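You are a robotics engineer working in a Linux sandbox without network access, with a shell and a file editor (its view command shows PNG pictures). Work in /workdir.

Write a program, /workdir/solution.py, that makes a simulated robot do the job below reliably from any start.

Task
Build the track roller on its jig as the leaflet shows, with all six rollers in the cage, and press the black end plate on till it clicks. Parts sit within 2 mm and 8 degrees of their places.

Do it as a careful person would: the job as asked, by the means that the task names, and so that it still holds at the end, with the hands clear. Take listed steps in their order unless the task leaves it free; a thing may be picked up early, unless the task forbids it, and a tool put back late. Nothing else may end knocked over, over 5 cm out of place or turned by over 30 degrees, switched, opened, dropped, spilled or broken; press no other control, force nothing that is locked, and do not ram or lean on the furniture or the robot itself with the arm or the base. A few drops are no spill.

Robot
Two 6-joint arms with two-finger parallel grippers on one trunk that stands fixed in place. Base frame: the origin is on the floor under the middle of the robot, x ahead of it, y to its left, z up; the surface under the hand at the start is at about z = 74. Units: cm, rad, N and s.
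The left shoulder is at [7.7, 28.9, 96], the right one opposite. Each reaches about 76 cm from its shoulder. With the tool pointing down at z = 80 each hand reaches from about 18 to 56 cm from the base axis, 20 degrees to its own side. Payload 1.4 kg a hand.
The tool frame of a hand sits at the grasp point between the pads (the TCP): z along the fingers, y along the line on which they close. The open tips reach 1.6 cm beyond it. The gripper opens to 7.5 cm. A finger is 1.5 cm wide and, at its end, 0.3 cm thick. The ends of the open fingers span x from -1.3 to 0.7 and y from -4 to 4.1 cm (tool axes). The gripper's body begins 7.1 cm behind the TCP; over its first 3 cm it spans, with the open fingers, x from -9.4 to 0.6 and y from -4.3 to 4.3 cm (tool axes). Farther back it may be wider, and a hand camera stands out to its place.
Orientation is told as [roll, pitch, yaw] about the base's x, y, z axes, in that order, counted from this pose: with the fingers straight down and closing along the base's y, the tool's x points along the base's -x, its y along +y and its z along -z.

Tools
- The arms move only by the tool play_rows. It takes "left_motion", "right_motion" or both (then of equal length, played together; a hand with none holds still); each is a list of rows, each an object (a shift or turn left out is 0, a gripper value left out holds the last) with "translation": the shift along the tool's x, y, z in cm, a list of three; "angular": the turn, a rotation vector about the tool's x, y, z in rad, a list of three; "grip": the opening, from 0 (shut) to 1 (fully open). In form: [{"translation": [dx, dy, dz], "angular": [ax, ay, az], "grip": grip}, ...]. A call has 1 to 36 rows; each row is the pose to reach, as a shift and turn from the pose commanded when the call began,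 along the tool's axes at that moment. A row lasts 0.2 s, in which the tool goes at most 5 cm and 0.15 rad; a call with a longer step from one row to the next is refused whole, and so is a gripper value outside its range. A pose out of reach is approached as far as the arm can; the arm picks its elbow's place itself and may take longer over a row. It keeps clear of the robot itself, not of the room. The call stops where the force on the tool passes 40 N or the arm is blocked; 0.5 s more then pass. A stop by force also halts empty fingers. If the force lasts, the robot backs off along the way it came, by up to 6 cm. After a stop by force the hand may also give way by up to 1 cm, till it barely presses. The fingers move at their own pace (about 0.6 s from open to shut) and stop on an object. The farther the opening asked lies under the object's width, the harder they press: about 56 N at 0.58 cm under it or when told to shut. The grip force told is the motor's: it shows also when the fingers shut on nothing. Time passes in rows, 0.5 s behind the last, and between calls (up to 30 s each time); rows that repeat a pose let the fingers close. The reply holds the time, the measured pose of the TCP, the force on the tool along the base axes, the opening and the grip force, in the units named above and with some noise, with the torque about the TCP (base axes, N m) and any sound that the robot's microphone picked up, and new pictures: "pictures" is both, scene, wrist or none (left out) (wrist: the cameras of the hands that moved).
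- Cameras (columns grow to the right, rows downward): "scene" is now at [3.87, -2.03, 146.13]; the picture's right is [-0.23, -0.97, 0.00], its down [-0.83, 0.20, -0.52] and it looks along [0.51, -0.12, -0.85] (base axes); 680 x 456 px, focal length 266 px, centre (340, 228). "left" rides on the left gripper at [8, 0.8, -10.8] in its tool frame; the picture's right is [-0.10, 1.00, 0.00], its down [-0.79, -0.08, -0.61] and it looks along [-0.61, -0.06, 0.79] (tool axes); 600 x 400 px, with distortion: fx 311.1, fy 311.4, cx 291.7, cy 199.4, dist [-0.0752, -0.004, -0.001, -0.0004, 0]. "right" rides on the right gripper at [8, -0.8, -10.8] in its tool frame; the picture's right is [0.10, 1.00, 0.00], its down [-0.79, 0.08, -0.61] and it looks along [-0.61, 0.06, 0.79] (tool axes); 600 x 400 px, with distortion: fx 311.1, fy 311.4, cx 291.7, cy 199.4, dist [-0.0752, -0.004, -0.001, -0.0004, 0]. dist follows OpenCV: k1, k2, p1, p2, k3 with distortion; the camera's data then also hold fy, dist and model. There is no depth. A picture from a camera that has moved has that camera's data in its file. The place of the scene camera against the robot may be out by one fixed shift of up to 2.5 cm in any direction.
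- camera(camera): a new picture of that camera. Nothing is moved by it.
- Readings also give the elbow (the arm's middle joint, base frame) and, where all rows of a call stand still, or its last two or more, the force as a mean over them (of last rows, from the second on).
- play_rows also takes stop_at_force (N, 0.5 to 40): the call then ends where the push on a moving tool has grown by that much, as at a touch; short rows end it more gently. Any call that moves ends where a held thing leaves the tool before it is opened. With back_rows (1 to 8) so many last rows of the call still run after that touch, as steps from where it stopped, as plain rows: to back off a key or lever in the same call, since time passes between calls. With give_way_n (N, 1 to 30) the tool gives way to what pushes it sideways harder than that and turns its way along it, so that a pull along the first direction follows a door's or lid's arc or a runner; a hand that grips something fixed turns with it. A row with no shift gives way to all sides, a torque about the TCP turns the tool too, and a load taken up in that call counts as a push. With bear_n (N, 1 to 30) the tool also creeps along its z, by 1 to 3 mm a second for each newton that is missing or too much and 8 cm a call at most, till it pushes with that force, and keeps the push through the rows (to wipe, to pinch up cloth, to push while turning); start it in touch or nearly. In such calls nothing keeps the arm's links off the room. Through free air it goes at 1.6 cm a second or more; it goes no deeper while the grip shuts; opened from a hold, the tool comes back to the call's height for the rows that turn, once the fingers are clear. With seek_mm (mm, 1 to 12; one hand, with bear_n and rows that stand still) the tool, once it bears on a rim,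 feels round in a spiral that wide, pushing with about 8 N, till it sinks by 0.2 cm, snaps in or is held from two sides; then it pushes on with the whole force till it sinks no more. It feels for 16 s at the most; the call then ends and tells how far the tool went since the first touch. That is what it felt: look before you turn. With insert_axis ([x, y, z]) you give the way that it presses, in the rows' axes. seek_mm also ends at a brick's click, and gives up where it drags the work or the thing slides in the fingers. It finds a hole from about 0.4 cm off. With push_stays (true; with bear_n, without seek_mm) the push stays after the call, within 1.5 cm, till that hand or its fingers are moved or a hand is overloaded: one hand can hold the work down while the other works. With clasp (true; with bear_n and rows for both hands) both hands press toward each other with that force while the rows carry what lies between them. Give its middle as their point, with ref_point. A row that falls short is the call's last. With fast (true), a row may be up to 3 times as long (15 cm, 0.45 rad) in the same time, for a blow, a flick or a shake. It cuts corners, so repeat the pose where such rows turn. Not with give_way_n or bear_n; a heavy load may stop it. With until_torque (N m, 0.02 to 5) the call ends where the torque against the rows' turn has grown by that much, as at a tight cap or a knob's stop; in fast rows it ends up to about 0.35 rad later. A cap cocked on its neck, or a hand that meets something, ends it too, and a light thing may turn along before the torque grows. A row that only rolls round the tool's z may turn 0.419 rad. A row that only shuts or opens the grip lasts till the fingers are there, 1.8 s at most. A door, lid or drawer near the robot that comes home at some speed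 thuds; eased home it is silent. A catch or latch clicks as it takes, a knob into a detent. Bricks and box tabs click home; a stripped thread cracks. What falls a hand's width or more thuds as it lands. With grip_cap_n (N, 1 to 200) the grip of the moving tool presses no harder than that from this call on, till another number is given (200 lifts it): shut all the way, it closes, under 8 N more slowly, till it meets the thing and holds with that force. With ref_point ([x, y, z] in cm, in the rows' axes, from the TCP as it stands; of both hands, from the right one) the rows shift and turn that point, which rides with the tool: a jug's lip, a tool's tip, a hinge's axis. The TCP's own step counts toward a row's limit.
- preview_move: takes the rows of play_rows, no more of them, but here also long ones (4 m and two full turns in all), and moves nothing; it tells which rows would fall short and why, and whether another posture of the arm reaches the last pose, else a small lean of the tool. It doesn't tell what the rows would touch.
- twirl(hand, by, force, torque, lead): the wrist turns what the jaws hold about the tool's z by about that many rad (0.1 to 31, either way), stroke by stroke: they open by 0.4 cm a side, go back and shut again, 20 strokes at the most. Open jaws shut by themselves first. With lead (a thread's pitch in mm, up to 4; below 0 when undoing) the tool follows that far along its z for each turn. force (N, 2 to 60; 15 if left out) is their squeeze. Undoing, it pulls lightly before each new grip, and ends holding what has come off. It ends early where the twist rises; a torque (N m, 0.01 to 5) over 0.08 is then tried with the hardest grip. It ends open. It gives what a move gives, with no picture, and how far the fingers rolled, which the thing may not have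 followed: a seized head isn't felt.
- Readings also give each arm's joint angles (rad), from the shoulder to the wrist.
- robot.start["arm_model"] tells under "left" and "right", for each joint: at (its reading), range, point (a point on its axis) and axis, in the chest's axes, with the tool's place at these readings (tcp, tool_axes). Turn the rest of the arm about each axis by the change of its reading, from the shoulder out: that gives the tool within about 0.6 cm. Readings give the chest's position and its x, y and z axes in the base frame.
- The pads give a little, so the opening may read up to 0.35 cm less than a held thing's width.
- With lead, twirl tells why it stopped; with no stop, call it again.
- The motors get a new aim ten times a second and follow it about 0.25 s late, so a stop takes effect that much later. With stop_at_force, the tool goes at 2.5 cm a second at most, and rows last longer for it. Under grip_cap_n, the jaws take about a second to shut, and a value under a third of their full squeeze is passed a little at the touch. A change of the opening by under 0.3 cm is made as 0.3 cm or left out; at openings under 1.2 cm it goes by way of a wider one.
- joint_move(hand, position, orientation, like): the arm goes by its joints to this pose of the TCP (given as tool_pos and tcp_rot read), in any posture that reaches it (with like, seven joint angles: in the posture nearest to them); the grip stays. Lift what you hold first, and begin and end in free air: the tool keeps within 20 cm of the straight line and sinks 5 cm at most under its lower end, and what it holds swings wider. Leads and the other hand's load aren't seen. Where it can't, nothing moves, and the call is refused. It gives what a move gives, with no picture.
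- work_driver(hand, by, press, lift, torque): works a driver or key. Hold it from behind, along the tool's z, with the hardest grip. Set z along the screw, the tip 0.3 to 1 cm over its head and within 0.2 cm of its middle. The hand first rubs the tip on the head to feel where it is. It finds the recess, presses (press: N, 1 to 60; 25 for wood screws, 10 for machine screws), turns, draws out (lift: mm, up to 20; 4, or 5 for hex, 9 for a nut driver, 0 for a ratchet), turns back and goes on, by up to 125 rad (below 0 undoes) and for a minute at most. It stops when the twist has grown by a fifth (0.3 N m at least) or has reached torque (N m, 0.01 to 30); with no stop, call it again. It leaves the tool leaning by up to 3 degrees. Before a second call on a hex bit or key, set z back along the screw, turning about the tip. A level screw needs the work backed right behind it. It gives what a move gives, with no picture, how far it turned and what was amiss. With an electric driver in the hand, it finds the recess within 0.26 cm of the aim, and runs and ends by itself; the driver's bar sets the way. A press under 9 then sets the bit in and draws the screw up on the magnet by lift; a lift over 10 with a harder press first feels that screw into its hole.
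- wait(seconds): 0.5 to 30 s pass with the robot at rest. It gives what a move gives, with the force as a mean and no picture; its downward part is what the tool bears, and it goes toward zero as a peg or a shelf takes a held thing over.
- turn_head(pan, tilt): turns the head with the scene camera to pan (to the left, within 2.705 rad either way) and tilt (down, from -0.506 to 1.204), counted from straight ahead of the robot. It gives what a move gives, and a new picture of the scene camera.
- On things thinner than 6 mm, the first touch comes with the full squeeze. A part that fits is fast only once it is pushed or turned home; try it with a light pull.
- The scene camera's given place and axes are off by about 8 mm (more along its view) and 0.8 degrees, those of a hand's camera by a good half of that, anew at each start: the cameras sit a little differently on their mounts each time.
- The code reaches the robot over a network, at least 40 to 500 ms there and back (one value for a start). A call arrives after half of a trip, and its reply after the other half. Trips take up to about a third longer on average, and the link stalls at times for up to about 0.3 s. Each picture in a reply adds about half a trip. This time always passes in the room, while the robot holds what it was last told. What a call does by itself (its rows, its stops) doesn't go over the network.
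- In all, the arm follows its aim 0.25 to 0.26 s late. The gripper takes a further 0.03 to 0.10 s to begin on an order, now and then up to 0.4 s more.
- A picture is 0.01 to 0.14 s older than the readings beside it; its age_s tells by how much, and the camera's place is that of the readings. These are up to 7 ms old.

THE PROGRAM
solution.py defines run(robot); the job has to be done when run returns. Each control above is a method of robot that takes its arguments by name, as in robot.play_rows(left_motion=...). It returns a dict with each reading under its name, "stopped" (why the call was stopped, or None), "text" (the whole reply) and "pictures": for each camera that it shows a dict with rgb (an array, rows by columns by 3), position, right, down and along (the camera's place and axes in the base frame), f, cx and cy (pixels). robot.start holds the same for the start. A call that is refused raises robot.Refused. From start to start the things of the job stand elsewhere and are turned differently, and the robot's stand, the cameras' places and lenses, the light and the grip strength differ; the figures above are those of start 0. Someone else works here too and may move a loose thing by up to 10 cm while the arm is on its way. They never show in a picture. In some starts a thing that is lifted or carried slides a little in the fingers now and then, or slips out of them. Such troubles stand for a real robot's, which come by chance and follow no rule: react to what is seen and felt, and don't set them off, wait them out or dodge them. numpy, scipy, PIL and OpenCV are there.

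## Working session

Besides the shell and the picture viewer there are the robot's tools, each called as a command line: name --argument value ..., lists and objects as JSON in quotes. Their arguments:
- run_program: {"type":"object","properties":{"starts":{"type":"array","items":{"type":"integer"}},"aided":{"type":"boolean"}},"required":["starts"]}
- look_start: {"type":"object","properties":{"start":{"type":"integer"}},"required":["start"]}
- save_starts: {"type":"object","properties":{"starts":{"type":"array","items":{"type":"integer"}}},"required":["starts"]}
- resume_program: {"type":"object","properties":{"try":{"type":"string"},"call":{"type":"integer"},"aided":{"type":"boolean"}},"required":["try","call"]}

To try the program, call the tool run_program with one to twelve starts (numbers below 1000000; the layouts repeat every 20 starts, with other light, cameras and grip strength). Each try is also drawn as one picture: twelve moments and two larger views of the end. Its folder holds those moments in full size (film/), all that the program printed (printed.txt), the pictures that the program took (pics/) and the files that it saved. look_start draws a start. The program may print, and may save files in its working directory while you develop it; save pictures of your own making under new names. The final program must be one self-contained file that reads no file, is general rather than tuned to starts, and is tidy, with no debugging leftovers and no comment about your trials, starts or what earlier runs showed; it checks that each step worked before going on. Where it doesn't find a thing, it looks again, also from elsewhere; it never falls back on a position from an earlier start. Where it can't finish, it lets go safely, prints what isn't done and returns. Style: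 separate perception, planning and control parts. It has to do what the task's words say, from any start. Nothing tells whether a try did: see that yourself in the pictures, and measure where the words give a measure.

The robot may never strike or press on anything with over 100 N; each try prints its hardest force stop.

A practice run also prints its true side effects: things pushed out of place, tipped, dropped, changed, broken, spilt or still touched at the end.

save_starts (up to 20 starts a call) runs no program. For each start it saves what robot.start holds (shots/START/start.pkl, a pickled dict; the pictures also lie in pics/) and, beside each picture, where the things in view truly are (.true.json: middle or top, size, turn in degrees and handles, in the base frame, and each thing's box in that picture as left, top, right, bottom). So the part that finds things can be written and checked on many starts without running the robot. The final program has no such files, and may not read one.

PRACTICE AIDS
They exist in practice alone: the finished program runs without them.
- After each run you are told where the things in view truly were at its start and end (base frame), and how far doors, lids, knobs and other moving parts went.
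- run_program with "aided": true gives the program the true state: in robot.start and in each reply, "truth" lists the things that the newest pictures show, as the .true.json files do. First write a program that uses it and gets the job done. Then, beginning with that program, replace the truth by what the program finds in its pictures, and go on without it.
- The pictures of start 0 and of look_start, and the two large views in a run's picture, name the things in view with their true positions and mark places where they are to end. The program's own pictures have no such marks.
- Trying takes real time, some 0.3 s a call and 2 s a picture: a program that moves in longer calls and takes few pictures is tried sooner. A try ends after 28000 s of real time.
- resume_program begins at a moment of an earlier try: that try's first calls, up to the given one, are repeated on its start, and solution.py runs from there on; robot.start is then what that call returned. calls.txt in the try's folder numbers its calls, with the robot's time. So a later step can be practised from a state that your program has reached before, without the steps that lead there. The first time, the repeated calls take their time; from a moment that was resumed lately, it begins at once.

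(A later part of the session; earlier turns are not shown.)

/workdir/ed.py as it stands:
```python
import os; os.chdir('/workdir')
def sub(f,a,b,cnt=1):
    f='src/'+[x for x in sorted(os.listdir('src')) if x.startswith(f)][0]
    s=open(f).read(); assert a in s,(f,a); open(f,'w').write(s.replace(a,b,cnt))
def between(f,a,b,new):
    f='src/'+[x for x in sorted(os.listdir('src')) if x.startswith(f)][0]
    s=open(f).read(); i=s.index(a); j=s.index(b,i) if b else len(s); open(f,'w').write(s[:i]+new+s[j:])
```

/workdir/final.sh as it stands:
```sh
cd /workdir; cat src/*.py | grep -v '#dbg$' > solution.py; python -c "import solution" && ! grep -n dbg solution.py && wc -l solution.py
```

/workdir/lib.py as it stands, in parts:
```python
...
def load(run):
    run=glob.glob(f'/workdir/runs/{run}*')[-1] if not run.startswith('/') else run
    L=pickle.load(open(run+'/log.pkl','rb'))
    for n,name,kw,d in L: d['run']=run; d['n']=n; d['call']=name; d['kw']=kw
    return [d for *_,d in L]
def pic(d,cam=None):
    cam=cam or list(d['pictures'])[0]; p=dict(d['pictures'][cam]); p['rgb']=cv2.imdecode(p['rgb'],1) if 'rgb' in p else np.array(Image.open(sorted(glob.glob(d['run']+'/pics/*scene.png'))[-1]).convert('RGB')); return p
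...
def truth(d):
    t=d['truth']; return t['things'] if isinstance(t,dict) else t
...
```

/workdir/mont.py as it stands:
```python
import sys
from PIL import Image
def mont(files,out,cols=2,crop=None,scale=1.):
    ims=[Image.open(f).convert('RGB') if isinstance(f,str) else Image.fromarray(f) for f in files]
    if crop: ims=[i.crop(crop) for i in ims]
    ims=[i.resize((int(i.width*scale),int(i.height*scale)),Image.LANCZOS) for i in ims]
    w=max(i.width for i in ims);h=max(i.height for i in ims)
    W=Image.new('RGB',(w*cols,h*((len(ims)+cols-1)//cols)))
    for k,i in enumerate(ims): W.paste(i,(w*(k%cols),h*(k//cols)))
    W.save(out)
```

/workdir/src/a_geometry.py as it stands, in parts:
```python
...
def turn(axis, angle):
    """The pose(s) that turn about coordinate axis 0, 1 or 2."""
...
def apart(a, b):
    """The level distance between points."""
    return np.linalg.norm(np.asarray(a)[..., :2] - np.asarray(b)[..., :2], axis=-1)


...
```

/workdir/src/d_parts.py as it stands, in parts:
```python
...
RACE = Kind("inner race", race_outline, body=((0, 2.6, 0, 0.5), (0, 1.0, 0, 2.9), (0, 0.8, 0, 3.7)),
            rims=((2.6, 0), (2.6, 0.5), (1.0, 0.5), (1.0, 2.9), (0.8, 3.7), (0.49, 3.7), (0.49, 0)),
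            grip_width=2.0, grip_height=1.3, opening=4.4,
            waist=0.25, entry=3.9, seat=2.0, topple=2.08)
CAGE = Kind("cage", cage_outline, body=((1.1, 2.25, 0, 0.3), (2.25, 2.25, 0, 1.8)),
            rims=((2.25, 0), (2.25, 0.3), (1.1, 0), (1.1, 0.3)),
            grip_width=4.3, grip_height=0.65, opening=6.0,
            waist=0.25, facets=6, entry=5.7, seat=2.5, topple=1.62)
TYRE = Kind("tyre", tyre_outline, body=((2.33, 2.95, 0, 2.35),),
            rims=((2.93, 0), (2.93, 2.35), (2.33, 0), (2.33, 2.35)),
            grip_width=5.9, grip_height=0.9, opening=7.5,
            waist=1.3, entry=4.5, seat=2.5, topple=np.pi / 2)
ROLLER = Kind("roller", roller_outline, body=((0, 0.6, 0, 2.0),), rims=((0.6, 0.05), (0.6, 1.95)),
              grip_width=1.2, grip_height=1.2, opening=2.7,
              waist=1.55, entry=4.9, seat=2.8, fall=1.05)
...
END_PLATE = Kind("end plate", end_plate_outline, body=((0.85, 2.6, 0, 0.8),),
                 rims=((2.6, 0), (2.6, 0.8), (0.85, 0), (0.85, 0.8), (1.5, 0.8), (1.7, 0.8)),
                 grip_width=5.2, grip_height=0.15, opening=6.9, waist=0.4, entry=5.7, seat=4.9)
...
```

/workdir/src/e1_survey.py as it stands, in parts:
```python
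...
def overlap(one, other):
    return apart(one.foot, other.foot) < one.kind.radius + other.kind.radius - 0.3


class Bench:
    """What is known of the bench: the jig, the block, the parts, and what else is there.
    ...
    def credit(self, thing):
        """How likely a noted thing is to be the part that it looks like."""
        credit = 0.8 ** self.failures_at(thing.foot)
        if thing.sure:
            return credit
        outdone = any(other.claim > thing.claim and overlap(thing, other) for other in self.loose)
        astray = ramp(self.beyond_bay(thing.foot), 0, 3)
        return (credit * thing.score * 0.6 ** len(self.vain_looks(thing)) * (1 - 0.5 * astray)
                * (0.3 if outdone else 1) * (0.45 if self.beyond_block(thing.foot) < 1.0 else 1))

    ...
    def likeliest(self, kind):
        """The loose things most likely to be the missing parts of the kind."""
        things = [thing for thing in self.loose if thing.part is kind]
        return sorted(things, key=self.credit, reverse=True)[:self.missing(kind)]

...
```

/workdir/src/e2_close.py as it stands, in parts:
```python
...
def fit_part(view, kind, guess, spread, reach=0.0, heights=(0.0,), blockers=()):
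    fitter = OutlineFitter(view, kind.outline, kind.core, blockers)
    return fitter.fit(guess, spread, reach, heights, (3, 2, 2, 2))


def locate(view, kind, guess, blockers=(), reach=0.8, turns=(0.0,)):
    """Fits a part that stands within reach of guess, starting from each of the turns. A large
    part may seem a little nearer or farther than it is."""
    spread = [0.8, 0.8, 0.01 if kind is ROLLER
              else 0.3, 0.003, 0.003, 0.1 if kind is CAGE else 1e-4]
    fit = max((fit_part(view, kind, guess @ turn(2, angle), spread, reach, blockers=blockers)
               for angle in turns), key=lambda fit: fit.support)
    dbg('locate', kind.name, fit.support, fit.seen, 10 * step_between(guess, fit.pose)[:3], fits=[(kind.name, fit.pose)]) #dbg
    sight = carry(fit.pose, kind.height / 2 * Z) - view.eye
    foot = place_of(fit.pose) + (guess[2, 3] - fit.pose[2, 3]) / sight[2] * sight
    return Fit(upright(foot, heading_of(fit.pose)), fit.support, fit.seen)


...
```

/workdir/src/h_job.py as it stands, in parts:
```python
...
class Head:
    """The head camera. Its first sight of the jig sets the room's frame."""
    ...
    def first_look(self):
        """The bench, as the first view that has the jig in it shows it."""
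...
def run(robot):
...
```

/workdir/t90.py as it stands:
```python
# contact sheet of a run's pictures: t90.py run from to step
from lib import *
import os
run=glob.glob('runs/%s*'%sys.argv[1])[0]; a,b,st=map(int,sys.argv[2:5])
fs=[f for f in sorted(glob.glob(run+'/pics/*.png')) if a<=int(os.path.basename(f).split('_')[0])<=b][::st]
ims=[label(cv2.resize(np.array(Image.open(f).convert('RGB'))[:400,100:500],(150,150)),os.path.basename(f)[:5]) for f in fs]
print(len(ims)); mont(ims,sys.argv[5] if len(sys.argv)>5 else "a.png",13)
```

```bash
cd /workdir; python - <<'E'
from ed import *
sub('e1','''        outdone = any(other.claim > thing.claim and overlap(thing, other) for other in self.loose)
''','''        outdone = any(other.claim > thing.claim and overlap(thing, other)
                      for other in self.loose if other.sure or other.part is not ROLLER)
''')
between('e2','    spread = [0.8, 0.8, 0.01 if kind is ROLLER','    fit = max((fit_part(view, kind, guess @ turn(2, angle)','''    depth, spin = 0.01 if kind is ROLLER else 0.3, 0.1 if kind is CAGE else 1e-4
    spread = [0.8, 0.8, depth, 0.003, 0.003, spin]
''')
E
grep -n "claim" src/*.py; sed -n 20,36p src/e2_close.py; ls shots | wc -l; ls shots | head -80 | tr '\n' ' '; grep -ln "first_look\|find_jig" t*.py | tr '\n' ' '
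```

```text
src/d_parts.py:211:    def claim(self):
src/d_parts.py:212:        """Its claim to its spot. Bits of the larger parts may look like rollers."""
src/e1_survey.py:280:        outdone = any(other.claim > thing.claim and overlap(thing, other)
def locate(view, kind, guess, blockers=(), reach=0.8, turns=(0.0,)):
    """Fits a part that stands within reach of guess, starting from each of the turns. A large
    part may seem a little nearer or farther than it is."""
    depth, spin = 0.01 if kind is ROLLER else 0.3, 0.1 if kind is CAGE else 1e-4
    spread = [0.8, 0.8, depth, 0.003, 0.003, spin]
    fit = max((fit_part(view, kind, guess @ turn(2, angle), spread, reach, blockers=blockers)
               for angle in turns), key=lambda fit: fit.support)
    dbg('locate', kind.name, fit.support, fit.seen, 10 * step_between(guess, fit.pose)[:3], fits=[(kind.name, fit.pose)]) #dbg
    sight = carry(fit.pose, kind.height / 2 * Z) - view.eye
    foot = place_of(fit.pose) + (guess[2, 3] - fit.pose[2, 3]) / sight[2] * sight
    return Fit(upright(foot, heading_of(fit.pose)), fit.support, fit.seen)


def shows_part(fit, kind, share=1.0):
    return fit.support > share * LEAST_SUPPORT[kind] and fit.seen > 0.3


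20
0 1 10 11 12 13 14 15 16 17 18 19 2 3 4 5 6 7 8 9 t24.py t26.py t27.py t52.py t65.py t70.py t71.py t72.py t74.py t75.py t76.py t84.py 
```

```bash
cd /workdir; ls -d runs/*/log.pkl | wc -l; cat > t103.py <<'E'
from lib import *
from multiprocessing import Pool
NAME={'inner race':'flanged inner race','cage':'brass cage','tyre':'steel tyre','end plate':'black end plate'}
new=Bench.credit
def old(self,thing):
    c=new(self,thing)
    a=any(o.claim>thing.claim and overlap(thing,o) for o in self.loose); b=any(o.claim>thing.claim and overlap(thing,o) for o in self.loose if o.sure or o.part is not ROLLER)
    return c*(0.3 if a and not b and not thing.sure else 1)
def one(run):
    L=load('/workdir/'+run); d=[d for d in L if d['call']=='turn_head'][0]
    if 'truth' not in d: return []
    class R:
        def turn_head(s,**k): return dict(pictures=dict(scene=pic(d)))
    try: B=Head(R()).first_look()
    except Stuck: return []
    out=[]
    for k in (RACE,CAGE,TYRE,END_PLATE):
        t=[t for t in truth(d) if t['name']==NAME[k.name]]
        if not t: continue
        row=[run[5:],k.name]
        for f in (old,new):
            Bench.credit=f; b=B.likeliest(k); row+= [float(apart(b[0].foot,np.array(t[0]['centre']))),B.credit(b[0])] if b else [99,0]
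        out.append(row)
    return out
runs=[r[:-8] for r in sorted(glob.glob('runs/*/log.pkl'))][-70:]
with Pool(2) as p: R=sum(p.map(one,runs,1),[])
print(len(R))
for r in R:
    if max(r[2],r[4])>4 or min(r[3],r[5])<0.5: print(r[:2],np.round(r[2:],2))
E
time python t103.py
```

```text
243
276
['041_start1423', 'cage'] [34.97  0.3  34.97  0.3 ]
['042_start1443', 'cage'] [37.26  0.3  37.26  0.3 ]
['050_start2103', 'cage'] [35.94  0.26 35.94  0.26]
['050_start2123', 'cage'] [37.44  0.35 37.44  0.35]
['053_start2303', 'cage'] [36.55  0.4  36.55  0.4 ]
real	1m1.699s
user	1m55.602s
sys	0m3.275s
```

```bash
cd /workdir; python wrapfmt.py; sh final.sh; awk 'length>100' solution.py; grep -n "dbg\|open(\|pickle\|truth" solution.py | grep -v "hand.open\|def open\|self.open"; cp solution.py bak/final_e.py; python -m pyflakes solution.py 2>&1 | head
```

```text
3001 solution.py
python3.13: No module named pyflakes
```

run_program --starts '[2400,2403,2406,2412,2413,2414,2417,2418,2421,2425,2429,2439]'

```text
start 2400: the program ran to its end; ended at 1337 s after 459 calls; force stops 0; side effects: none; picture: runs/054_start2400/film.png
truly, at the start (base frame, cm): flanged inner race middle [52.4, 16.5, 75.8], turned -125.0 degrees; brass cage middle [50.9, -0.3, 74.9], turned -179.0 degrees; steel tyre middle [56.6, -10.3, 75.2], turned 2.0 degrees; bearing roller middle [33.3, -2.2, 75.0], turned -107.0 degrees; bearing roller middle [56.3, 5.4, 75.0], turned 36.0 degrees; bearing roller middle [41.4, 8.9, 75.0], turned -5.0 degrees; bearing roller middle [60.7, -29.3, 75.0], turned 150.0 degrees; bearing roller middle [26.9, -22.4, 75.0], turned -19.0 degrees; bearing roller middle [35.5, -10.6, 75.0], turned -127.0 degrees; black end plate middle [54.2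, -20.5, 74.4], turned 48.0 degrees; roller block middle [42.3, -20.0, 74.6], turned -90.0 degrees; red hose plug middle [38.4, 41.9, 74.7], turned -180.0 degrees; green steel type middle [44.9, -35.3, 77.0], turned -90.0 degrees; green hose plug middle [33.9, 28.9, 74.7], turned -180.0 degrees; purple steel type middle [49.7, -35.3, 77.0], turned -90.0 degrees; red steel type middle [44.9, -39.7, 77.0], turned 0.0 degrees
truly, at the end (base frame, cm): flanged inner race middle [43.8, -6.5, 77.8], turned -154.0 degrees; brass cage middle [43.8, -6.5, 77.4], turned 150.0 degrees; steel tyre middle [43.9, -6.5, 77.7], turned 12.0 degrees; bearing roller middle [43.8, -4.8, 77.8], turned -147.0 degrees; bearing roller middle [42.4, -7.4, 77.8], turned 26.0 degrees; bearing roller middle [42.3, -5.7, 77.8], turned -11.0 degrees; bearing roller middle [43.8, -8.2, 77.8], turned -149.0 degrees; bearing roller middle [45.3, -7.4, 77.8], turned 73.0 degrees; black end plate middle [43.8, -6.5, 79.3], turned 145.0 degrees; red hose plug middle [38.4, 41.9, 74.7], turned -180.0 degrees; red steel type middle [44.9, -39.7, 77.0], turned 0.0 degrees; green steel type middle [44.9, -35.3, 77.0], turned -90.0 degrees; green hose plug middle [33.9, 28.9, 74.7], turned -180.0 degrees; type block middle [47.3, -37.5, 75.1], turned -90.0 degrees; white steel type middle [49.7, -39.7, 77.0], turned -180.0 degrees; blue steel type middle [44.9, -66.3, 77.0], turned 0.0 degrees
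The track roller is built.

start 2403: the program ran to its end; ended at 1284 s after 488 calls; force stops 0; side effects: none; picture: runs/054_start2403/film.png
truly, at the start (base frame, cm): flanged inner race middle [33.6, 6.6, 75.8], turned -96.0 degrees; brass cage middle [18.5, 1.7, 74.9], turned 23.0 degrees; steel tyre middle [38.4, 19.1, 75.2], turned 153.0 degrees; bearing roller middle [44.1, 11.5, 75.0], turned -61.0 degrees; bearing roller middle [28.4, -12.7, 74.6], turned 80.0 degrees; bearing roller middle [26.7, 1.7, 75.0], turned 40.0 degrees; bearing roller middle [29.2, 18.7, 75.0], turned -102.0 degrees; bearing roller middle [25.8, -16.9, 75.0], turned -141.0 degrees; bearing roller middle [37.5, 12.4, 75.0], turned -9.0 degrees; black end plate middle [23.1, 10.8, 74.4], turned 65.0 degrees; blue hose plug middle [32.9, 31.4, 74.7], turned -180.0 degrees; green hose plug middle [23.9, 33.9, 74.7], turned -180.0 degrees; roller block middle [36.7, -12.9, 74.6], turned -79.0 degrees; yellow hose plug middle [37.4, 44.9, 74.7], turned -180.0 degrees; red hose plug middle [28.4, 46.9, 74.7], turned -180.0 degrees; green steel type middle [34.9, -30.3, 77.0], turned -90.0 degrees
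truly, at the end (base frame, cm): flanged inner race middle [33.8, -1.5, 77.8], turned -67.0 degrees; steel tyre middle [33.7, -1.4, 77.7], turned 152.0 degrees; black end plate middle [33.8, -1.5, 79.3], turned 165.0 degrees; red hose plug middle [28.4, 46.9, 74.7], turned -180.0 degrees; green hose plug middle [23.9, 33.9, 74.7], turned -180.0 degrees; red steel type middle [34.9, -34.7, 77.0], turned 0.0 degrees; blue steel type middle [34.9, -61.3, 77.0], turned 0.0 degrees; yellow hose plug middle [37.4, 44.9, 74.7], turned -180.0 degrees; green steel type middle [34.9, -30.3, 77.0], turned -90.0 degrees; orange steel type middle [34.9, -65.7, 77.0], turned -90.0 degrees; white steel type middle [39.7, -34.7, 77.0], turned -180.0 degrees; blue hose plug middle [32.9, 31.4, 74.7], turned -180.0 degrees; yellow steel type middle [39.7, -61.3, 77.0], turned -90.0 degrees; type block middle [37.3, -32.5, 75.1], turned -90.0 degrees; type block middle [37.3, -63.5, 75.1], turned -90.0 degrees; brass wedge middle [45.8, -53.0, 77.2], turned -90.0 degrees
The track roller is built.

start 2406: the program ran to its end; ended at 1230 s after 443 calls; force stops 0; side effects: none; picture: runs/054_start2406/film.png
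truly, at the start (base frame, cm): flanged inner race middle [34.2, 4.6, 75.8], turned -137.0 degrees; brass cage middle [19.9, 2.6, 74.9], turned 46.0 degrees; steel tyre middle [41.7, -15.4, 75.2], turned -160.0 degrees; bearing roller middle [40.6, -25.0, 75.0], turned -15.0 degrees; bearing roller middle [23.6, -37.0, 75.0], turned -79.0 degrees; bearing roller middle [41.4, 2.9, 75.0], turned -12.0 degrees; bearing roller middle [48.6, 1.1, 75.0], turned -42.0 degrees; bearing roller middle [21.7, -21.5, 75.0], turned 40.0 degrees; bearing roller middle [41.5, -34.2, 75.0], turned -81.0 degrees; black end plate middle [47.3, -23.7, 74.4], turned 98.0 degrees; roller block middle [32.3, -25.0, 74.6], turned -90.0 degrees; green steel type middle [34.9, -40.3, 77.0], turned -90.0 degrees; purple steel type middle [39.7, -40.3, 77.0], turned -90.0 degrees; red steel type middle [34.9, -44.7, 77.0], turned 0.0 degrees; type block middle [37.3, -42.5, 75.1], turned -90.0 degrees; white steel type middle [39.7, -44.7, 77.0], turned -180.0 degrees
truly, at the end (base frame, cm): flanged inner race middle [33.8, -11.5, 77.8], turned -156.0 degrees; brass cage middle [33.8, -11.5, 77.4], turned 32.0 degrees; steel tyre middle [33.7, -11.5, 77.7], turned -111.0 degrees; bearing roller middle [33.8, -13.2, 77.8], turned -65.0 degrees; black end plate middle [33.8, -11.5, 79.3], turned 128.0 degrees; red steel type middle [34.9, -44.7, 77.0], turned 0.0 degrees; green steel type middle [34.9, -40.3, 77.0], turned -90.0 degrees; red hose plug middle [28.4, 36.9, 74.7], turned -180.0 degrees; white steel type middle [39.7, -44.7, 77.0], turned -180.0 degrees; type block middle [37.3, -42.5, 75.1], turned -90.0 degrees; purple steel type middle [39.7, -40.3, 77.0], turned -90.0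 degrees; yellow hose plug middle [37.4, 34.9, 74.7], turned -180.0 degrees; green hose plug middle [23.9, 23.9, 74.7], turned -180.0 degrees; roller block middle [32.3, -25.0, 74.6], turned -90.0 degrees; blue steel type middle [34.9, -71.3, 77.0], turned 0.0 degrees; brass wedge middle [45.8, -63.0, 77.2], turned -90.0 degrees
The track roller is built.

start 2412: the program ran to its end; ended at 1572 s after 590 calls; force stops 0; side effects: none; picture: runs/054_start2412/film.png
truly, at the start (base frame, cm): flanged inner race middle [23.1, 27.4, 75.8], turned 24.0 degrees; brass cage middle [33.5, 21.0, 74.9], turned 107.0 degrees; steel tyre middle [33.4, 32.8, 75.2], turned 135.0 degrees; bearing roller middle [23.1, 18.5, 75.0], turned -96.0 degrees; bearing roller middle [38.7, 19.8, 75.0], turned 130.0 degrees; bearing roller middle [42.8, 9.7, 75.0], turned 101.0 degrees; bearing roller middle [41.2, 1.6, 75.0], turned 1.0 degrees; bearing roller middle [35.6, 11.8, 75.8], turned 55.0 degrees; bearing roller middle [46.3, -0.3, 75.0], turned -100.0 degrees; black end plate middle [18.7, -2.0, 74.4], turned -68.0 degrees; blue hose plug middle [32.9, 41.4, 74.7], turned -180.0 degrees; roller block middle [32.3, -5.0, 74.6], turned -90.0 degrees; green hose plug middle [23.9, 43.9, 74.7], turned -180.0 degrees; green steel type middle [34.9, -20.3, 77.0], turned -90.0 degrees; yellow hose plug middle [37.4, 54.9, 74.7], turned -180.0 degrees; purple steel type middle [39.7, -20.3, 77.0], turned -90.0 degrees
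truly, at the end (base frame, cm): flanged inner race middle [33.8, 8.5, 77.8], turned 133.0 degrees; steel tyre middle [33.7, 8.5, 77.7], turned 176.0 degrees; black end plate middle [33.8, 8.5, 79.3], turned 1.0 degrees; green hose plug middle [23.9, 43.9, 74.7], turned -180.0 degrees; blue steel type middle [34.9, -51.3, 77.0], turned 0.0 degrees; red hose plug middle [28.4, 56.9, 74.7], turned -180.0 degrees; orange steel type middle [34.9, -55.7, 77.0], turned -90.0 degrees; blue hose plug middle [32.9, 41.4, 74.7], turned -180.0 degrees; yellow steel type middle [39.7, -51.3, 77.0], turned -90.0 degrees; type block middle [37.3, -53.5, 75.1], turned -90.0 degrees; yellow hose plug middle [37.4, 54.9, 74.7], turned -180.0 degrees; brass wedge middle [45.8, -43.0, 77.2], turned -90.0 degrees; red steel type middle [34.9, -24.7, 77.0], turned 0.0 degrees; wedge block middle [45.8, -43.0, 75.2], turned -90.0 degrees; white steel type middle [39.7, -24.7, 77.0], turned -180.0 degrees; green steel type middle [34.9, -20.3, 77.0], turned -90.0 degrees
The track roller is built.

start 2413: the program ran to its end; ended at 1149 s after 443 calls; force stops 0; side effects: none; picture: runs/054_start2413/film.png
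truly, at the start (base frame, cm): flanged inner race middle [20.7, -12.2, 75.8], turned 69.0 degrees; brass cage middle [43.7, 21.0, 74.9], turned 18.0 degrees; steel tyre middle [41.3, 30.7, 75.2], turned 60.0 degrees; bearing roller middle [47.4, 12.3, 75.0], turned 94.0 degrees; bearing roller middle [48.9, -12.8, 75.0], turned 150.0 degrees; bearing roller middle [26.2, 4.8, 75.0], turned -75.0 degrees; bearing roller middle [33.8, 21.9, 75.0], turned -161.0 degrees; bearing roller middle [29.2, 16.5, 75.0], turned 178.0 degrees; bearing roller middle [40.1, 8.4, 74.6], turned 89.0 degrees; black end plate middle [45.0, -5.4, 74.4], turned -149.0 degrees; roller block middle [32.3, -5.0, 74.6], turned -90.0 degrees; green steel type middle [34.9, -20.3, 77.0], turned -90.0 degrees; purple steel type middle [39.7, -20.3, 77.0], turned -90.0 degrees; red steel type middle [34.9, -24.7, 77.0], turned 0.0 degrees; type block middle [37.3, -22.5, 75.1], turned -90.0 degrees; blue hose plug middle [32.9, 41.4, 74.7], turned -180.0 degrees
truly, at the end (base frame, cm): flanged inner race middle [33.8, 8.5, 77.8], turned -71.0 degrees; brass cage middle [33.8, 8.5, 77.4], turned -30.0 degrees; steel tyre middle [33.8, 8.6, 77.7], turned 40.0 degrees; bearing roller middle [33.8, 10.3, 77.8], turned -86.0 degrees; bearing roller middle [32.3, 9.4, 77.8], turned -171.0 degrees; bearing roller middle [35.2, 9.4, 77.8], turned 44.0 degrees; bearing roller middle [32.3, 7.7, 77.8], turned 19.0 degrees; bearing roller middle [33.8, 6.8, 77.8], turned 168.0 degrees; bearing roller middle [35.2, 7.7, 77.8], turned 117.0 degrees; black end plate middle [33.8, 8.5, 79.3], turned -119.0 degrees; green hose plug middle [23.9, 43.9, 74.7], turned -180.0 degrees; blue steel type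 middle [34.9, -51.3, 77.0], turned 0.0 degrees; orange steel type middle [34.9, -55.7, 77.0], turned -90.0 degrees; red hose plug middle [28.4, 56.9, 74.7], turned -180.0 degrees; blue hose plug middle [32.9, 41.4, 74.7], turned -180.0 degrees; yellow steel type middle [39.7, -51.3, 77.0], turned -90.0 degrees
The track roller is built.

start 2414: the program ran to its end; ended at 2253 s after 739 calls; force stops 0; side effects: none; picture: runs/054_start2414/film.png
truly, at the start (base frame, cm): flanged inner race middle [37.8, 1.2, 75.8], turned 70.0 degrees; brass cage middle [48.9, 23.3, 74.9], turned -5.0 degrees; steel tyre middle [62.4, 4.3, 75.2], turned -165.0 degrees; bearing roller middle [32.3, -5.1, 75.0], turned 101.0 degrees; bearing roller middle [36.7, -12.1, 75.0], turned 63.0 degrees; bearing roller middle [46.2, -19.0, 75.0], turned 104.0 degrees; bearing roller middle [48.9, -3.7, 74.6], turned 179.0 degrees; bearing roller middle [55.8, 6.9, 75.0], turned -15.0 degrees; bearing roller middle [54.0, 15.8, 75.0], turned 26.0 degrees; black end plate middle [63.3, -7.1, 74.4], turned -46.0 degrees; roller block middle [47.3, -10.0, 74.6], turned -90.0 degrees; green steel type middle [49.9, -25.3, 77.0], turned -90.0 degrees; red steel type middle [49.9, -29.7, 77.0], turned 0.0 degrees; purple steel type middle [54.7, -25.3, 77.0], turned -90.0 degrees; type block middle [52.3, -27.5, 75.1], turned -90.0 degrees; white steel type middle [54.7, -29.7, 77.0], turned -180.0 degrees
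truly, at the end (base frame, cm): flanged inner race middle [48.8, 3.5, 77.8], turned 70.0 degrees; steel tyre middle [48.9, 3.5, 77.7], turned -175.0 degrees; black end plate middle [48.8, 3.5, 79.3], turned -37.0 degrees; green hose plug middle [38.9, 38.9, 74.7], turned -180.0 degrees; red hose plug middle [43.4, 51.9, 74.7], turned -180.0 degrees; blue steel type middle [49.9, -56.3, 77.0], turned 0.0 degrees; blue hose plug middle [47.9, 36.4, 74.7], turned -180.0 degrees; orange steel type middle [49.9, -60.7, 77.0], turned -90.0 degrees; yellow hose plug middle [52.4, 49.9, 74.7], turned -180.0 degrees; red steel type middle [49.9, -29.7, 77.0], turned 0.0 degrees; type block middle [52.3, -58.5, 75.1], turned -90.0 degrees; yellow steel type middle [54.7, -56.3, 77.0], turned -90.0 degrees
The track roller is built.

start 2417: the program ran to its end; ended at 1565 s after 558 calls; force stops 0; side effects: none; picture: runs/054_start2417/film.png
truly, at the start (base frame, cm): flanged inner race middle [45.9, 18.7, 75.8], turned -10.0 degrees; brass cage middle [40.5, -13.8, 74.9], turned -120.0 degrees; steel tyre middle [57.4, 10.8, 75.2], turned -57.0 degrees; bearing roller middle [33.2, -9.8, 75.0], turned 89.0 degrees; bearing roller middle [45.7, -20.5, 75.0], turned -162.0 degrees; bearing roller middle [53.6, -13.4, 75.0], turned -125.0 degrees; bearing roller middle [37.0, 11.1, 75.0], turned 168.0 degrees; bearing roller middle [33.9, 3.9, 75.0], turned 67.0 degrees; bearing roller middle [33.7, -0.9, 75.0], turned -76.0 degrees; black end plate middle [28.7, 7.0, 74.4], turned -75.0 degrees; roller block middle [51.1, -5.4, 74.6], turned -45.0 degrees; blue hose plug middle [18.8, 27.8, 74.7], turned -135.0 degrees; leaflet middle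 [61.1, 30.6, 87.3], turned -41.0 degrees; green steel type middle [63.8, -14.4, 77.0], turned -45.0 degrees; purple steel type middle [67.2, -11.0, 77.0], turned -45.0 degrees; red steel type middle [66.9, -17.5, 77.0], turned 45.0 degrees
truly, at the end (base frame, cm): flanged inner race middle [42.6, 5.2, 77.8], turned -4.0 degrees; steel tyre middle [42.6, 5.2, 77.7], turned -68.0 degrees; black end plate middle [42.6, 5.2, 79.3], turned -87.0 degrees; hose chart middle [27.0, 65.9, 87.3], turned -45.0 degrees; blue hose plug middle [18.8, 27.8, 74.7], turned -135.0 degrees
The track roller is built.

start 2418: the program ran to its end; ended at 1206 s after 465 calls; force stops 0; side effects: none; picture: runs/054_start2418/film.png
truly, at the start (base frame, cm): flanged inner race middle [29.3, 15.2, 75.8], turned -143.0 degrees; brass cage middle [47.6, -13.2, 74.9], turned -177.0 degrees; steel tyre middle [53.3, 7.4, 75.2], turned -68.0 degrees; bearing roller middle [31.9, 1.7, 75.0], turned 25.0 degrees; bearing roller middle [24.3, -16.5, 75.0], turned 168.0 degrees; bearing roller middle [31.4, -13.1, 75.0], turned 141.0 degrees; bearing roller middle [48.6, -3.0, 75.0], turned -90.0 degrees; bearing roller middle [31.2, -28.0, 75.0], turned 69.0 degrees; bearing roller middle [30.7, -6.4, 75.0], turned 14.0 degrees; black end plate middle [53.3, -21.4, 74.4], turned 168.0 degrees; roller block middle [37.3, -20.0, 74.6], turned -90.0 degrees; blue hose plug middle [37.9, 26.4, 74.7], turned -180.0 degrees; green hose plug middle [28.9, 28.9, 74.7], turned -180.0 degrees; green steel type middle [39.9, -35.3, 77.0], turned -90.0 degrees; purple steel type middle [44.7, -35.3, 77.0], turned -90.0 degrees; red hose plug middle [33.4, 41.9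, 74.7], turned -180.0 degrees
truly, at the end (base frame, cm): flanged inner race middle [38.8, -6.5, 77.8], turned 115.0 degrees; brass cage middle [38.8, -6.5, 77.4], turned -151.0 degrees; steel tyre middle [38.8, -6.5, 77.7], turned -87.0 degrees; bearing roller middle [37.4, -5.6, 77.8], turned 35.0 degrees; bearing roller middle [37.3, -7.3, 77.8], turned -23.0 degrees; bearing roller middle [40.2, -7.3, 77.8], turned -10.0 degrees; bearing roller middle [38.8, -8.2, 77.8], turned -90.0 degrees; bearing roller middle [40.3, -5.7, 77.8], turned 109.0 degrees; bearing roller middle [38.8, -4.8, 77.8], turned 15.0 degrees; black end plate middle [38.8, -6.5, 79.3], turned 97.0 degrees; red hose plug middle [33.4, 41.9, 74.7], turned -180.0 degrees; green hose plug middle [28.9, 28.9, 74.7], turned -180.0 degrees; red steel type middle [39.9, -39.7, 77.0], turned 0.0 degrees; green steel type middle [39.9, -35.3, 77.0], turned -90.0 degrees; yellow hose plug middle [42.4, 39.9, 74.7], turned -180.0 degrees; white steel type middle [44.7, -39.7, 77.0], turned -180.0 degrees
The track roller is built.

start 2421: the program ran to its end; ended at 1615 s after 598 calls; force stops 0; side effects: none; picture: runs/054_start2421/film.png
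truly, at the start (base frame, cm): flanged inner race middle [32.2, 5.3, 75.8], turned -36.0 degrees; brass cage middle [52.5, -11.0, 74.9], turned 32.0 degrees; steel tyre middle [47.8, 15.3, 75.2], turned -150.0 degrees; bearing roller middle [51.0, -3.3, 75.0], turned 135.0 degrees; bearing roller middle [33.4, -10.2, 75.0], turned -81.0 degrees; bearing roller middle [41.2, 7.7, 75.0], turned -9.0 degrees; bearing roller middle [54.6, -2.2, 75.0], turned 38.0 degrees; bearing roller middle [28.4, 15.5, 75.0], turned -64.0 degrees; bearing roller middle [50.3, -22.9, 75.0], turned -50.0 degrees; black end plate middle [29.9, -19.7, 74.4], turned -41.0 degrees; roller block middle [42.3, -15.0, 74.6], turned -90.0 degrees; green steel type middle [44.9, -30.3, 77.0], turned -90.0 degrees; red steel type middle [44.9, -34.7, 77.0], turned 0.0 degrees; purple steel type middle [49.7, -30.3, 77.0], turned -90.0 degrees; green hose plug middle [33.9, 33.9, 74.7], turned -180.0 degrees; blue hose plug middle [42.9, 31.4, 74.7], turned -180.0 degrees
truly, at the end (base frame, cm): flanged inner race middle [43.8, -1.5, 77.8], turned -95.0 degrees; steel tyre middle [43.8, -1.5, 77.7], turned -174.0 degrees; black end plate middle [43.8, -1.5, 79.3], turned -171.0 degrees; red hose plug middle [38.4, 46.9, 74.7], turned -180.0 degrees; green hose plug middle [33.9, 33.9, 74.7], turned -180.0 degrees; red steel type middle [44.9, -34.7, 77.0], turned 0.0 degrees; blue steel type middle [44.9, -61.3, 77.0], turned 0.0 degrees; green steel type middle [44.9, -30.3, 77.0], turned -90.0 degrees; yellow hose plug middle [47.4, 44.9, 74.7], turned -180.0 degrees; blue hose plug middle [42.9, 31.4, 74.7], turned -180.0 degrees; orange steel type middle [44.9, -65.7, 77.0], turned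 -90.0 degrees; white steel type middle [49.7, -34.7, 77.0], turned -180.0 degrees; type block middle [47.3, -32.5, 75.1], turned -90.0 degrees; yellow steel type middle [49.7, -61.3, 77.0], turned -90.0 degrees; type block middle [47.3, -63.5, 75.1], turned -90.0 degrees; purple steel type middle [49.7, -30.3, 77.0], turned -90.0 degrees
The track roller is built.

start 2425: the program ran to its end; ended at 1367 s after 495 calls; force stops 0; side effects: none; picture: runs/054_start2425/film.png
truly, at the start (base frame, cm): flanged inner race middle [29.8, 15.5, 75.8], turned 60.0 degrees; brass cage middle [51.2, 12.9, 74.9], turned 57.0 degrees; steel tyre middle [39.9, 27.2, 75.2], turned -58.0 degrees; bearing roller middle [26.1, 7.1, 75.0], turned -175.0 degrees; bearing roller middle [59.1, -4.8, 75.0], turned 134.0 degrees; bearing roller middle [57.8, -10.6, 75.0], turned -77.0 degrees; bearing roller middle [50.5, -4.7, 75.0], turned -139.0 degrees; bearing roller middle [41.1, 17.6, 75.0], turned 157.0 degrees; black end plate middle [51.0, 2.3, 74.4], turned 7.0 degrees; green hose plug middle [33.9, 38.9, 74.7], turned -180.0 degrees; blue hose plug middle [42.9, 36.4, 74.7], turned -180.0 degrees; red steel type middle [44.9, -29.7, 77.0], turned 0.0 degrees; blue steel type middle [44.9, -56.3, 77.0], turned 0.0 degrees; green steel type middle [44.9, -25.3, 77.0], turned -90.0 degrees; white steel type middle [49.7, -29.7, 77.0], turned -180.0 degrees; type block middle [47.3, -27.5, 75.1], turned -90.0 degrees
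truly, at the end (base frame, cm): flanged inner race middle [43.8, 3.5, 77.8], turned 128.0 degrees; steel tyre middle [43.8, 3.5, 77.7], turned -11.0 degrees; black end plate middle [43.8, 3.5, 79.3], turned -35.0 degrees; green hose plug middle [33.9, 38.9, 74.7], turned -180.0 degrees; red hose plug middle [38.4, 51.9, 74.7], turned -180.0 degrees; blue steel type middle [44.9, -56.3, 77.0], turned 0.0 degrees; blue hose plug middle [42.9, 36.4, 74.7], turned -180.0 degrees; orange steel type middle [44.9, -60.7, 77.0], turned -90.0 degrees; yellow hose plug middle [47.4, 49.9, 74.7], turned -180.0 degrees; type block middle [47.3, -58.5, 75.1], turned -90.0 degrees; yellow steel type middle [49.7, -56.3, 77.0], turned -90.0 degrees; red steel type middle [44.9, -29.7, 77.0], turned 0.0 degrees; green steel type middle [44.9, -25.3, 77.0], turned -90.0 degrees; white steel type middle [49.7, -29.7, 77.0], turned -180.0 degrees; brass wedge middle [55.8, -48.0, 77.2], turned -90.0 degrees; type block middle [47.3, -27.5, 75.1], turned -90.0 degrees
The track roller is built.

start 2429: the program ran to its end; ended at 1273 s after 471 calls; force stops 0; side effects: none; picture: runs/054_start2429/film.png
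truly, at the start (base frame, cm): flanged inner race middle [52.8, 0.4, 75.8], turned 129.0 degrees; brass cage middle [49.6, -15.6, 74.9], turned 103.0 degrees; steel tyre middle [38.5, 20.7, 75.2], turned -88.0 degrees; bearing roller middle [30.0, -3.4, 75.0], turned -131.0 degrees; bearing roller middle [29.8, -8.2, 75.0], turned 82.0 degrees; bearing roller middle [39.0, 11.6, 75.0], turned 146.0 degrees; bearing roller middle [42.9, 8.8, 75.0], turned 87.0 degrees; bearing roller middle [40.9, 5.1, 75.0], turned -150.0 degrees; bearing roller middle [24.2, -11.8, 75.0], turned -11.0 degrees; black end plate middle [24.1, -1.8, 74.4], turned -117.0 degrees; roller block middle [37.3, -15.0, 74.6], turned -90.0 degrees; green steel type middle [39.9, -30.3, 77.0], turned -90.0 degrees; purple steel type middle [44.7, -30.3, 77.0], turned -90.0 degrees; red steel type middle [39.9, -34.7, 77.0], turned 0.0 degrees; blue hose plug middle [37.9, 31.4, 74.7], turned -180.0 degrees; type block middle [42.3, -32.5, 75.1], turned -90.0 degrees
truly, at the end (base frame, cm): flanged inner race middle [38.8, -1.5, 77.8], turned 119.0 degrees; steel tyre middle [38.8, -1.5, 77.7], turned -68.0 degrees; black end plate middle [38.8, -1.5, 79.3], turned -57.0 degrees; red hose plug middle [33.4, 46.9, 74.7], turned -180.0 degrees; green hose plug middle [28.9, 33.9, 74.7], turned -180.0 degrees; red steel type middle [39.9, -34.7, 77.0], turned 0.0 degrees; blue steel type middle [39.9, -61.3, 77.0], turned 0.0 degrees; green steel type middle [39.9, -30.3, 77.0], turned -90.0 degrees; yellow hose plug middle [42.4, 44.9, 74.7], turned -180.0 degrees; white steel type middle [44.7, -34.7, 77.0], turned -180.0 degrees; orange steel type middle [39.9, -65.7, 77.0], turned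 -90.0 degrees; blue hose plug middle [37.9, 31.4, 74.7], turned -180.0 degrees; type block middle [42.3, -32.5, 75.1], turned -90.0 degrees; yellow steel type middle [44.7, -61.3, 77.0], turned -90.0 degrees; purple steel type middle [44.7, -30.3, 77.0], turned -90.0 degrees; type block middle [42.3, -63.5, 75.1], turned -90.0 degrees
The track roller is built.

start 2439: the program ran to its end; ended at 1257 s after 468 calls; force stops 0; side effects: none; picture: runs/054_start2439/film.png
truly, at the start (base frame, cm): flanged inner race middle [45.8, 3.8, 75.8], turned 175.0 degrees; brass cage middle [38.8, 26.2, 74.9], turned 38.0 degrees; steel tyre middle [47.0, 15.5, 75.2], turned -109.0 degrees; bearing roller middle [34.8, -24.8, 75.0], turned -79.0 degrees; bearing roller middle [30.4, -22.8, 75.0], turned 147.0 degrees; bearing roller middle [36.6, 1.2, 75.8], turned 172.0 degrees; bearing roller middle [42.1, 9.2, 75.0], turned -37.0 degrees; bearing roller middle [27.7, 3.6, 75.0], turned 37.0 degrees; bearing roller middle [23.7, -0.7, 75.0], turned -164.0 degrees; black end plate middle [44.2, -8.7, 74.4], turned -18.0 degrees; roller block middle [32.3, -15.0, 74.6], turned -90.0 degrees; green steel type middle [34.9, -30.3, 77.0], turned -90.0 degrees; purple steel type middle [39.7, -30.3, 77.0], turned -90.0 degrees; blue hose plug middle [32.9, 31.4, 74.7], turned -180.0 degrees; red steel type middle [34.9, -34.7, 77.0], turned 0.0 degrees; type block middle [37.3, -32.5, 75.1], turned -90.0 degrees
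truly, at the end (base frame, cm): flanged inner race middle [33.8, -1.5, 77.8], turned 154.0 degrees; brass cage middle [33.8, -1.5, 77.4], turned 90.0 degrees; steel tyre middle [33.9, -1.5, 77.7], turned -108.0 degrees; bearing roller middle [32.4, -2.4, 77.8], turned -147.0 degrees; bearing roller middle [33.9, -3.2, 77.8], turned -9.0 degrees; bearing roller middle [35.3, -0.7, 77.8], turned 147.0 degrees; bearing roller middle [32.4, -0.7, 77.8], turned 41.0 degrees; black end plate middle [33.8, -1.5, 79.3], turned 2.0 degrees; red hose plug middle [28.4, 46.9, 74.7], turned -180.0 degrees; red steel type middle [34.9, -34.7, 77.0], turned 0.0 degrees; green hose plug middle [23.9, 33.9, 74.7], turned -180.0 degrees; blue steel type middle [34.9, -61.3, 77.0], turned 0.0 degrees; green steel type middle [34.9, -30.3, 77.0], turned -90.0 degrees; yellow hose plug middle [37.4, 44.9, 74.7], turned -180.0 degrees; white steel type middle [39.7, -34.7, 77.0], turned -180.0 degrees; orange steel type middle [34.9, -65.7, 77.0], turned -90.0 degrees
The track roller is built.
```

```bash
cd /workdir; cat six.py; python six.py 054; grep -h -i "hardest\|force stop" runs/054_*/*.txt | sort | uniq -c | head; ls runs/054_start2414
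```

```text
# usage: six.py RUNPREFIX : for unaided runs, the last steep view of the open cage, and the last view of the work
from lib import *
import os,re
AX={0:(43.8,-6.5),1:(43.8,-1.5),2:(33.8,-1.5),3:(33.8,-1.5),4:(33.8,-6.5),5:(43.8,3.5),6:(33.8,-11.5),7:(38.8,3.5),8:(38.8,-6.5),9:(38.8,-1.5),10:(43.8,8.5),11:(43.8,8.5),12:(33.8,8.5),13:(33.8,8.5),14:(48.8,3.5),15:(43.8,8.5),16:(38.8,-1.5),17:(42.6,5.2),18:None,19:(33.8,-1.5)}
ims=[]
for run in sorted(glob.glob('runs/%s*'%sys.argv[1])):
    s=int(run.split('start')[1]); ax=AX[s%20] or tuple(map(float,sys.argv[2:4])); J=upright(np.r_[ax,74],np.pi/4*(s%20==17)); got=[]
    for f in sorted(glob.glob(run+'/pics/*[tT].json'),key=lambda f:-int(os.path.basename(f).split('_')[0])):
        p=json.load(open(f)); P=np.r_[ax,78.5]; e=np.array(p['position']); dist=np.linalg.norm(e-P)
        if not 15<dist<29 or apart(e,P)>0.35*dist: continue
        p['rgb']=np.array(Image.open(f[:-4]+'png').convert('RGB')); v=View(p,stated_pose(p)); c=v.pixels(P)
        if abs(c[0]-292)>50 or not 60<c[1]<190: continue
        fit=sight_jig_roughly(v,J,anywhere=True)
        if fit is None: continue
        v.pose=J@invert(fit.pose)@v.pose; v=View(p,v.pose); c=v.pixels(P); k=311/dist*3.6
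        ring=v.pixels(P+np.array([0,0,1.2])+2.15*spoke(np.arange(24)*np.pi/12)); ring=v.pixels(P+np.multiply.outer([1.6,1.8,2.0],spoke(np.arange(90)*np.pi/45))); dark=1-(v.sample(v.brass,ring)>0.5).mean()
        im=label(draw(p['rgb'],[],box=(*(c-k),*(c+k)),sc=220/2/k),'%d/%s'%(s,os.path.basename(f)[:3]))
        if not got: got.append(im)
        elif dark<0.97: got.insert(0,im); break
    ims+=[cv2.resize(i,(220,220)) for i in (got+got)[:2]]
mont(ims,'a.png',8)
calls.txt
film
film.png
pics
printed.txt
solution.py
```

View /workdir/a.png

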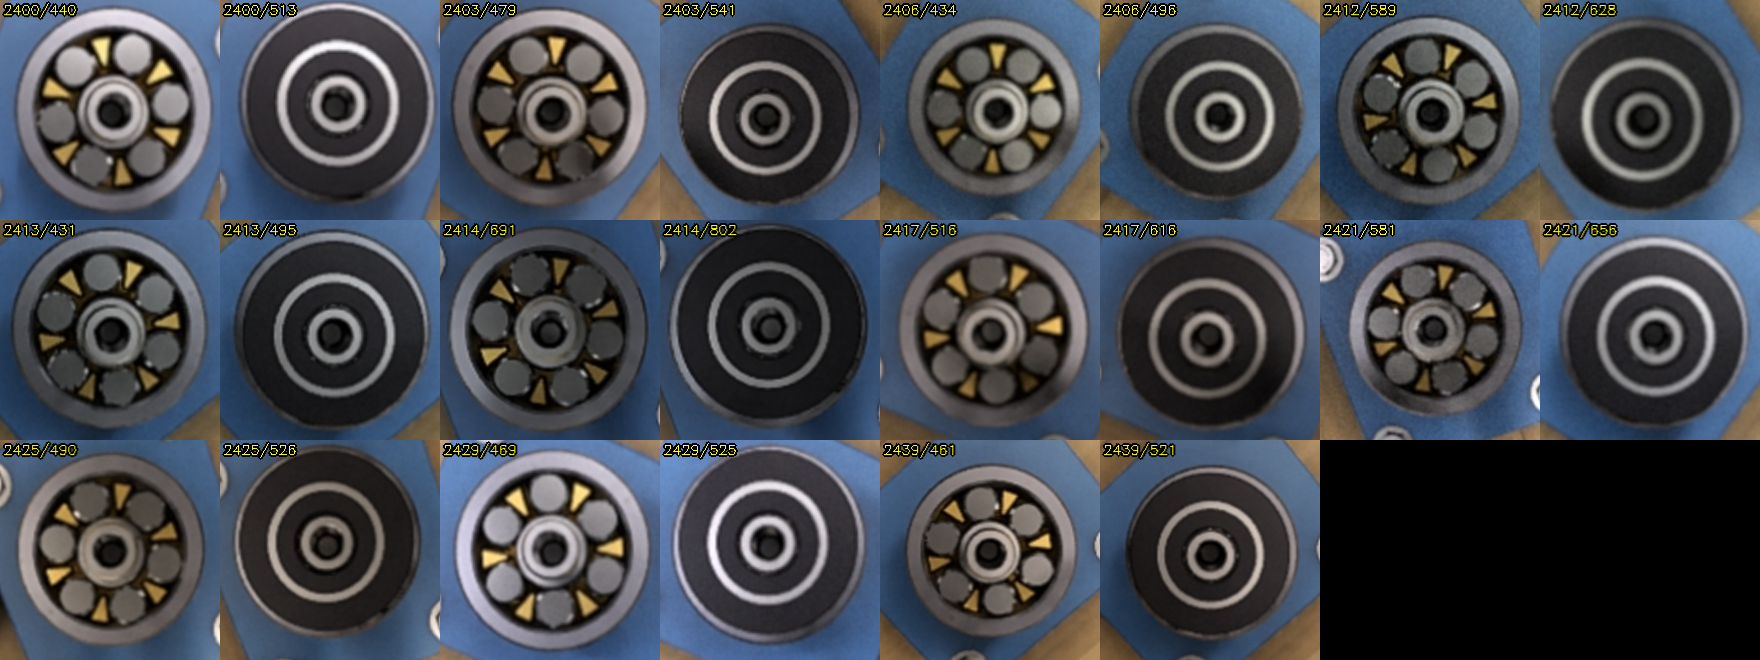

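```bash
cd /workdir; python t90.py 054_start2414 22 400 1 b.png; python t90.py 054_start2421 22 400 1 c.png; head -5 runs/054_start2414/calls.txt | cut -c1-200
```

```text
74
80
1 5.1 s play_rows
2 10.2 s play_rows
3 11.6 s turn_head
4 14.4 s play_rows
5 21.8 s play_rows
```

```bash
cd /workdir; python t90.py 054_start2414 125 900 1 b.png; python t90.py 054_start2421 125 900 1 c.png
```

```text
125
106
```

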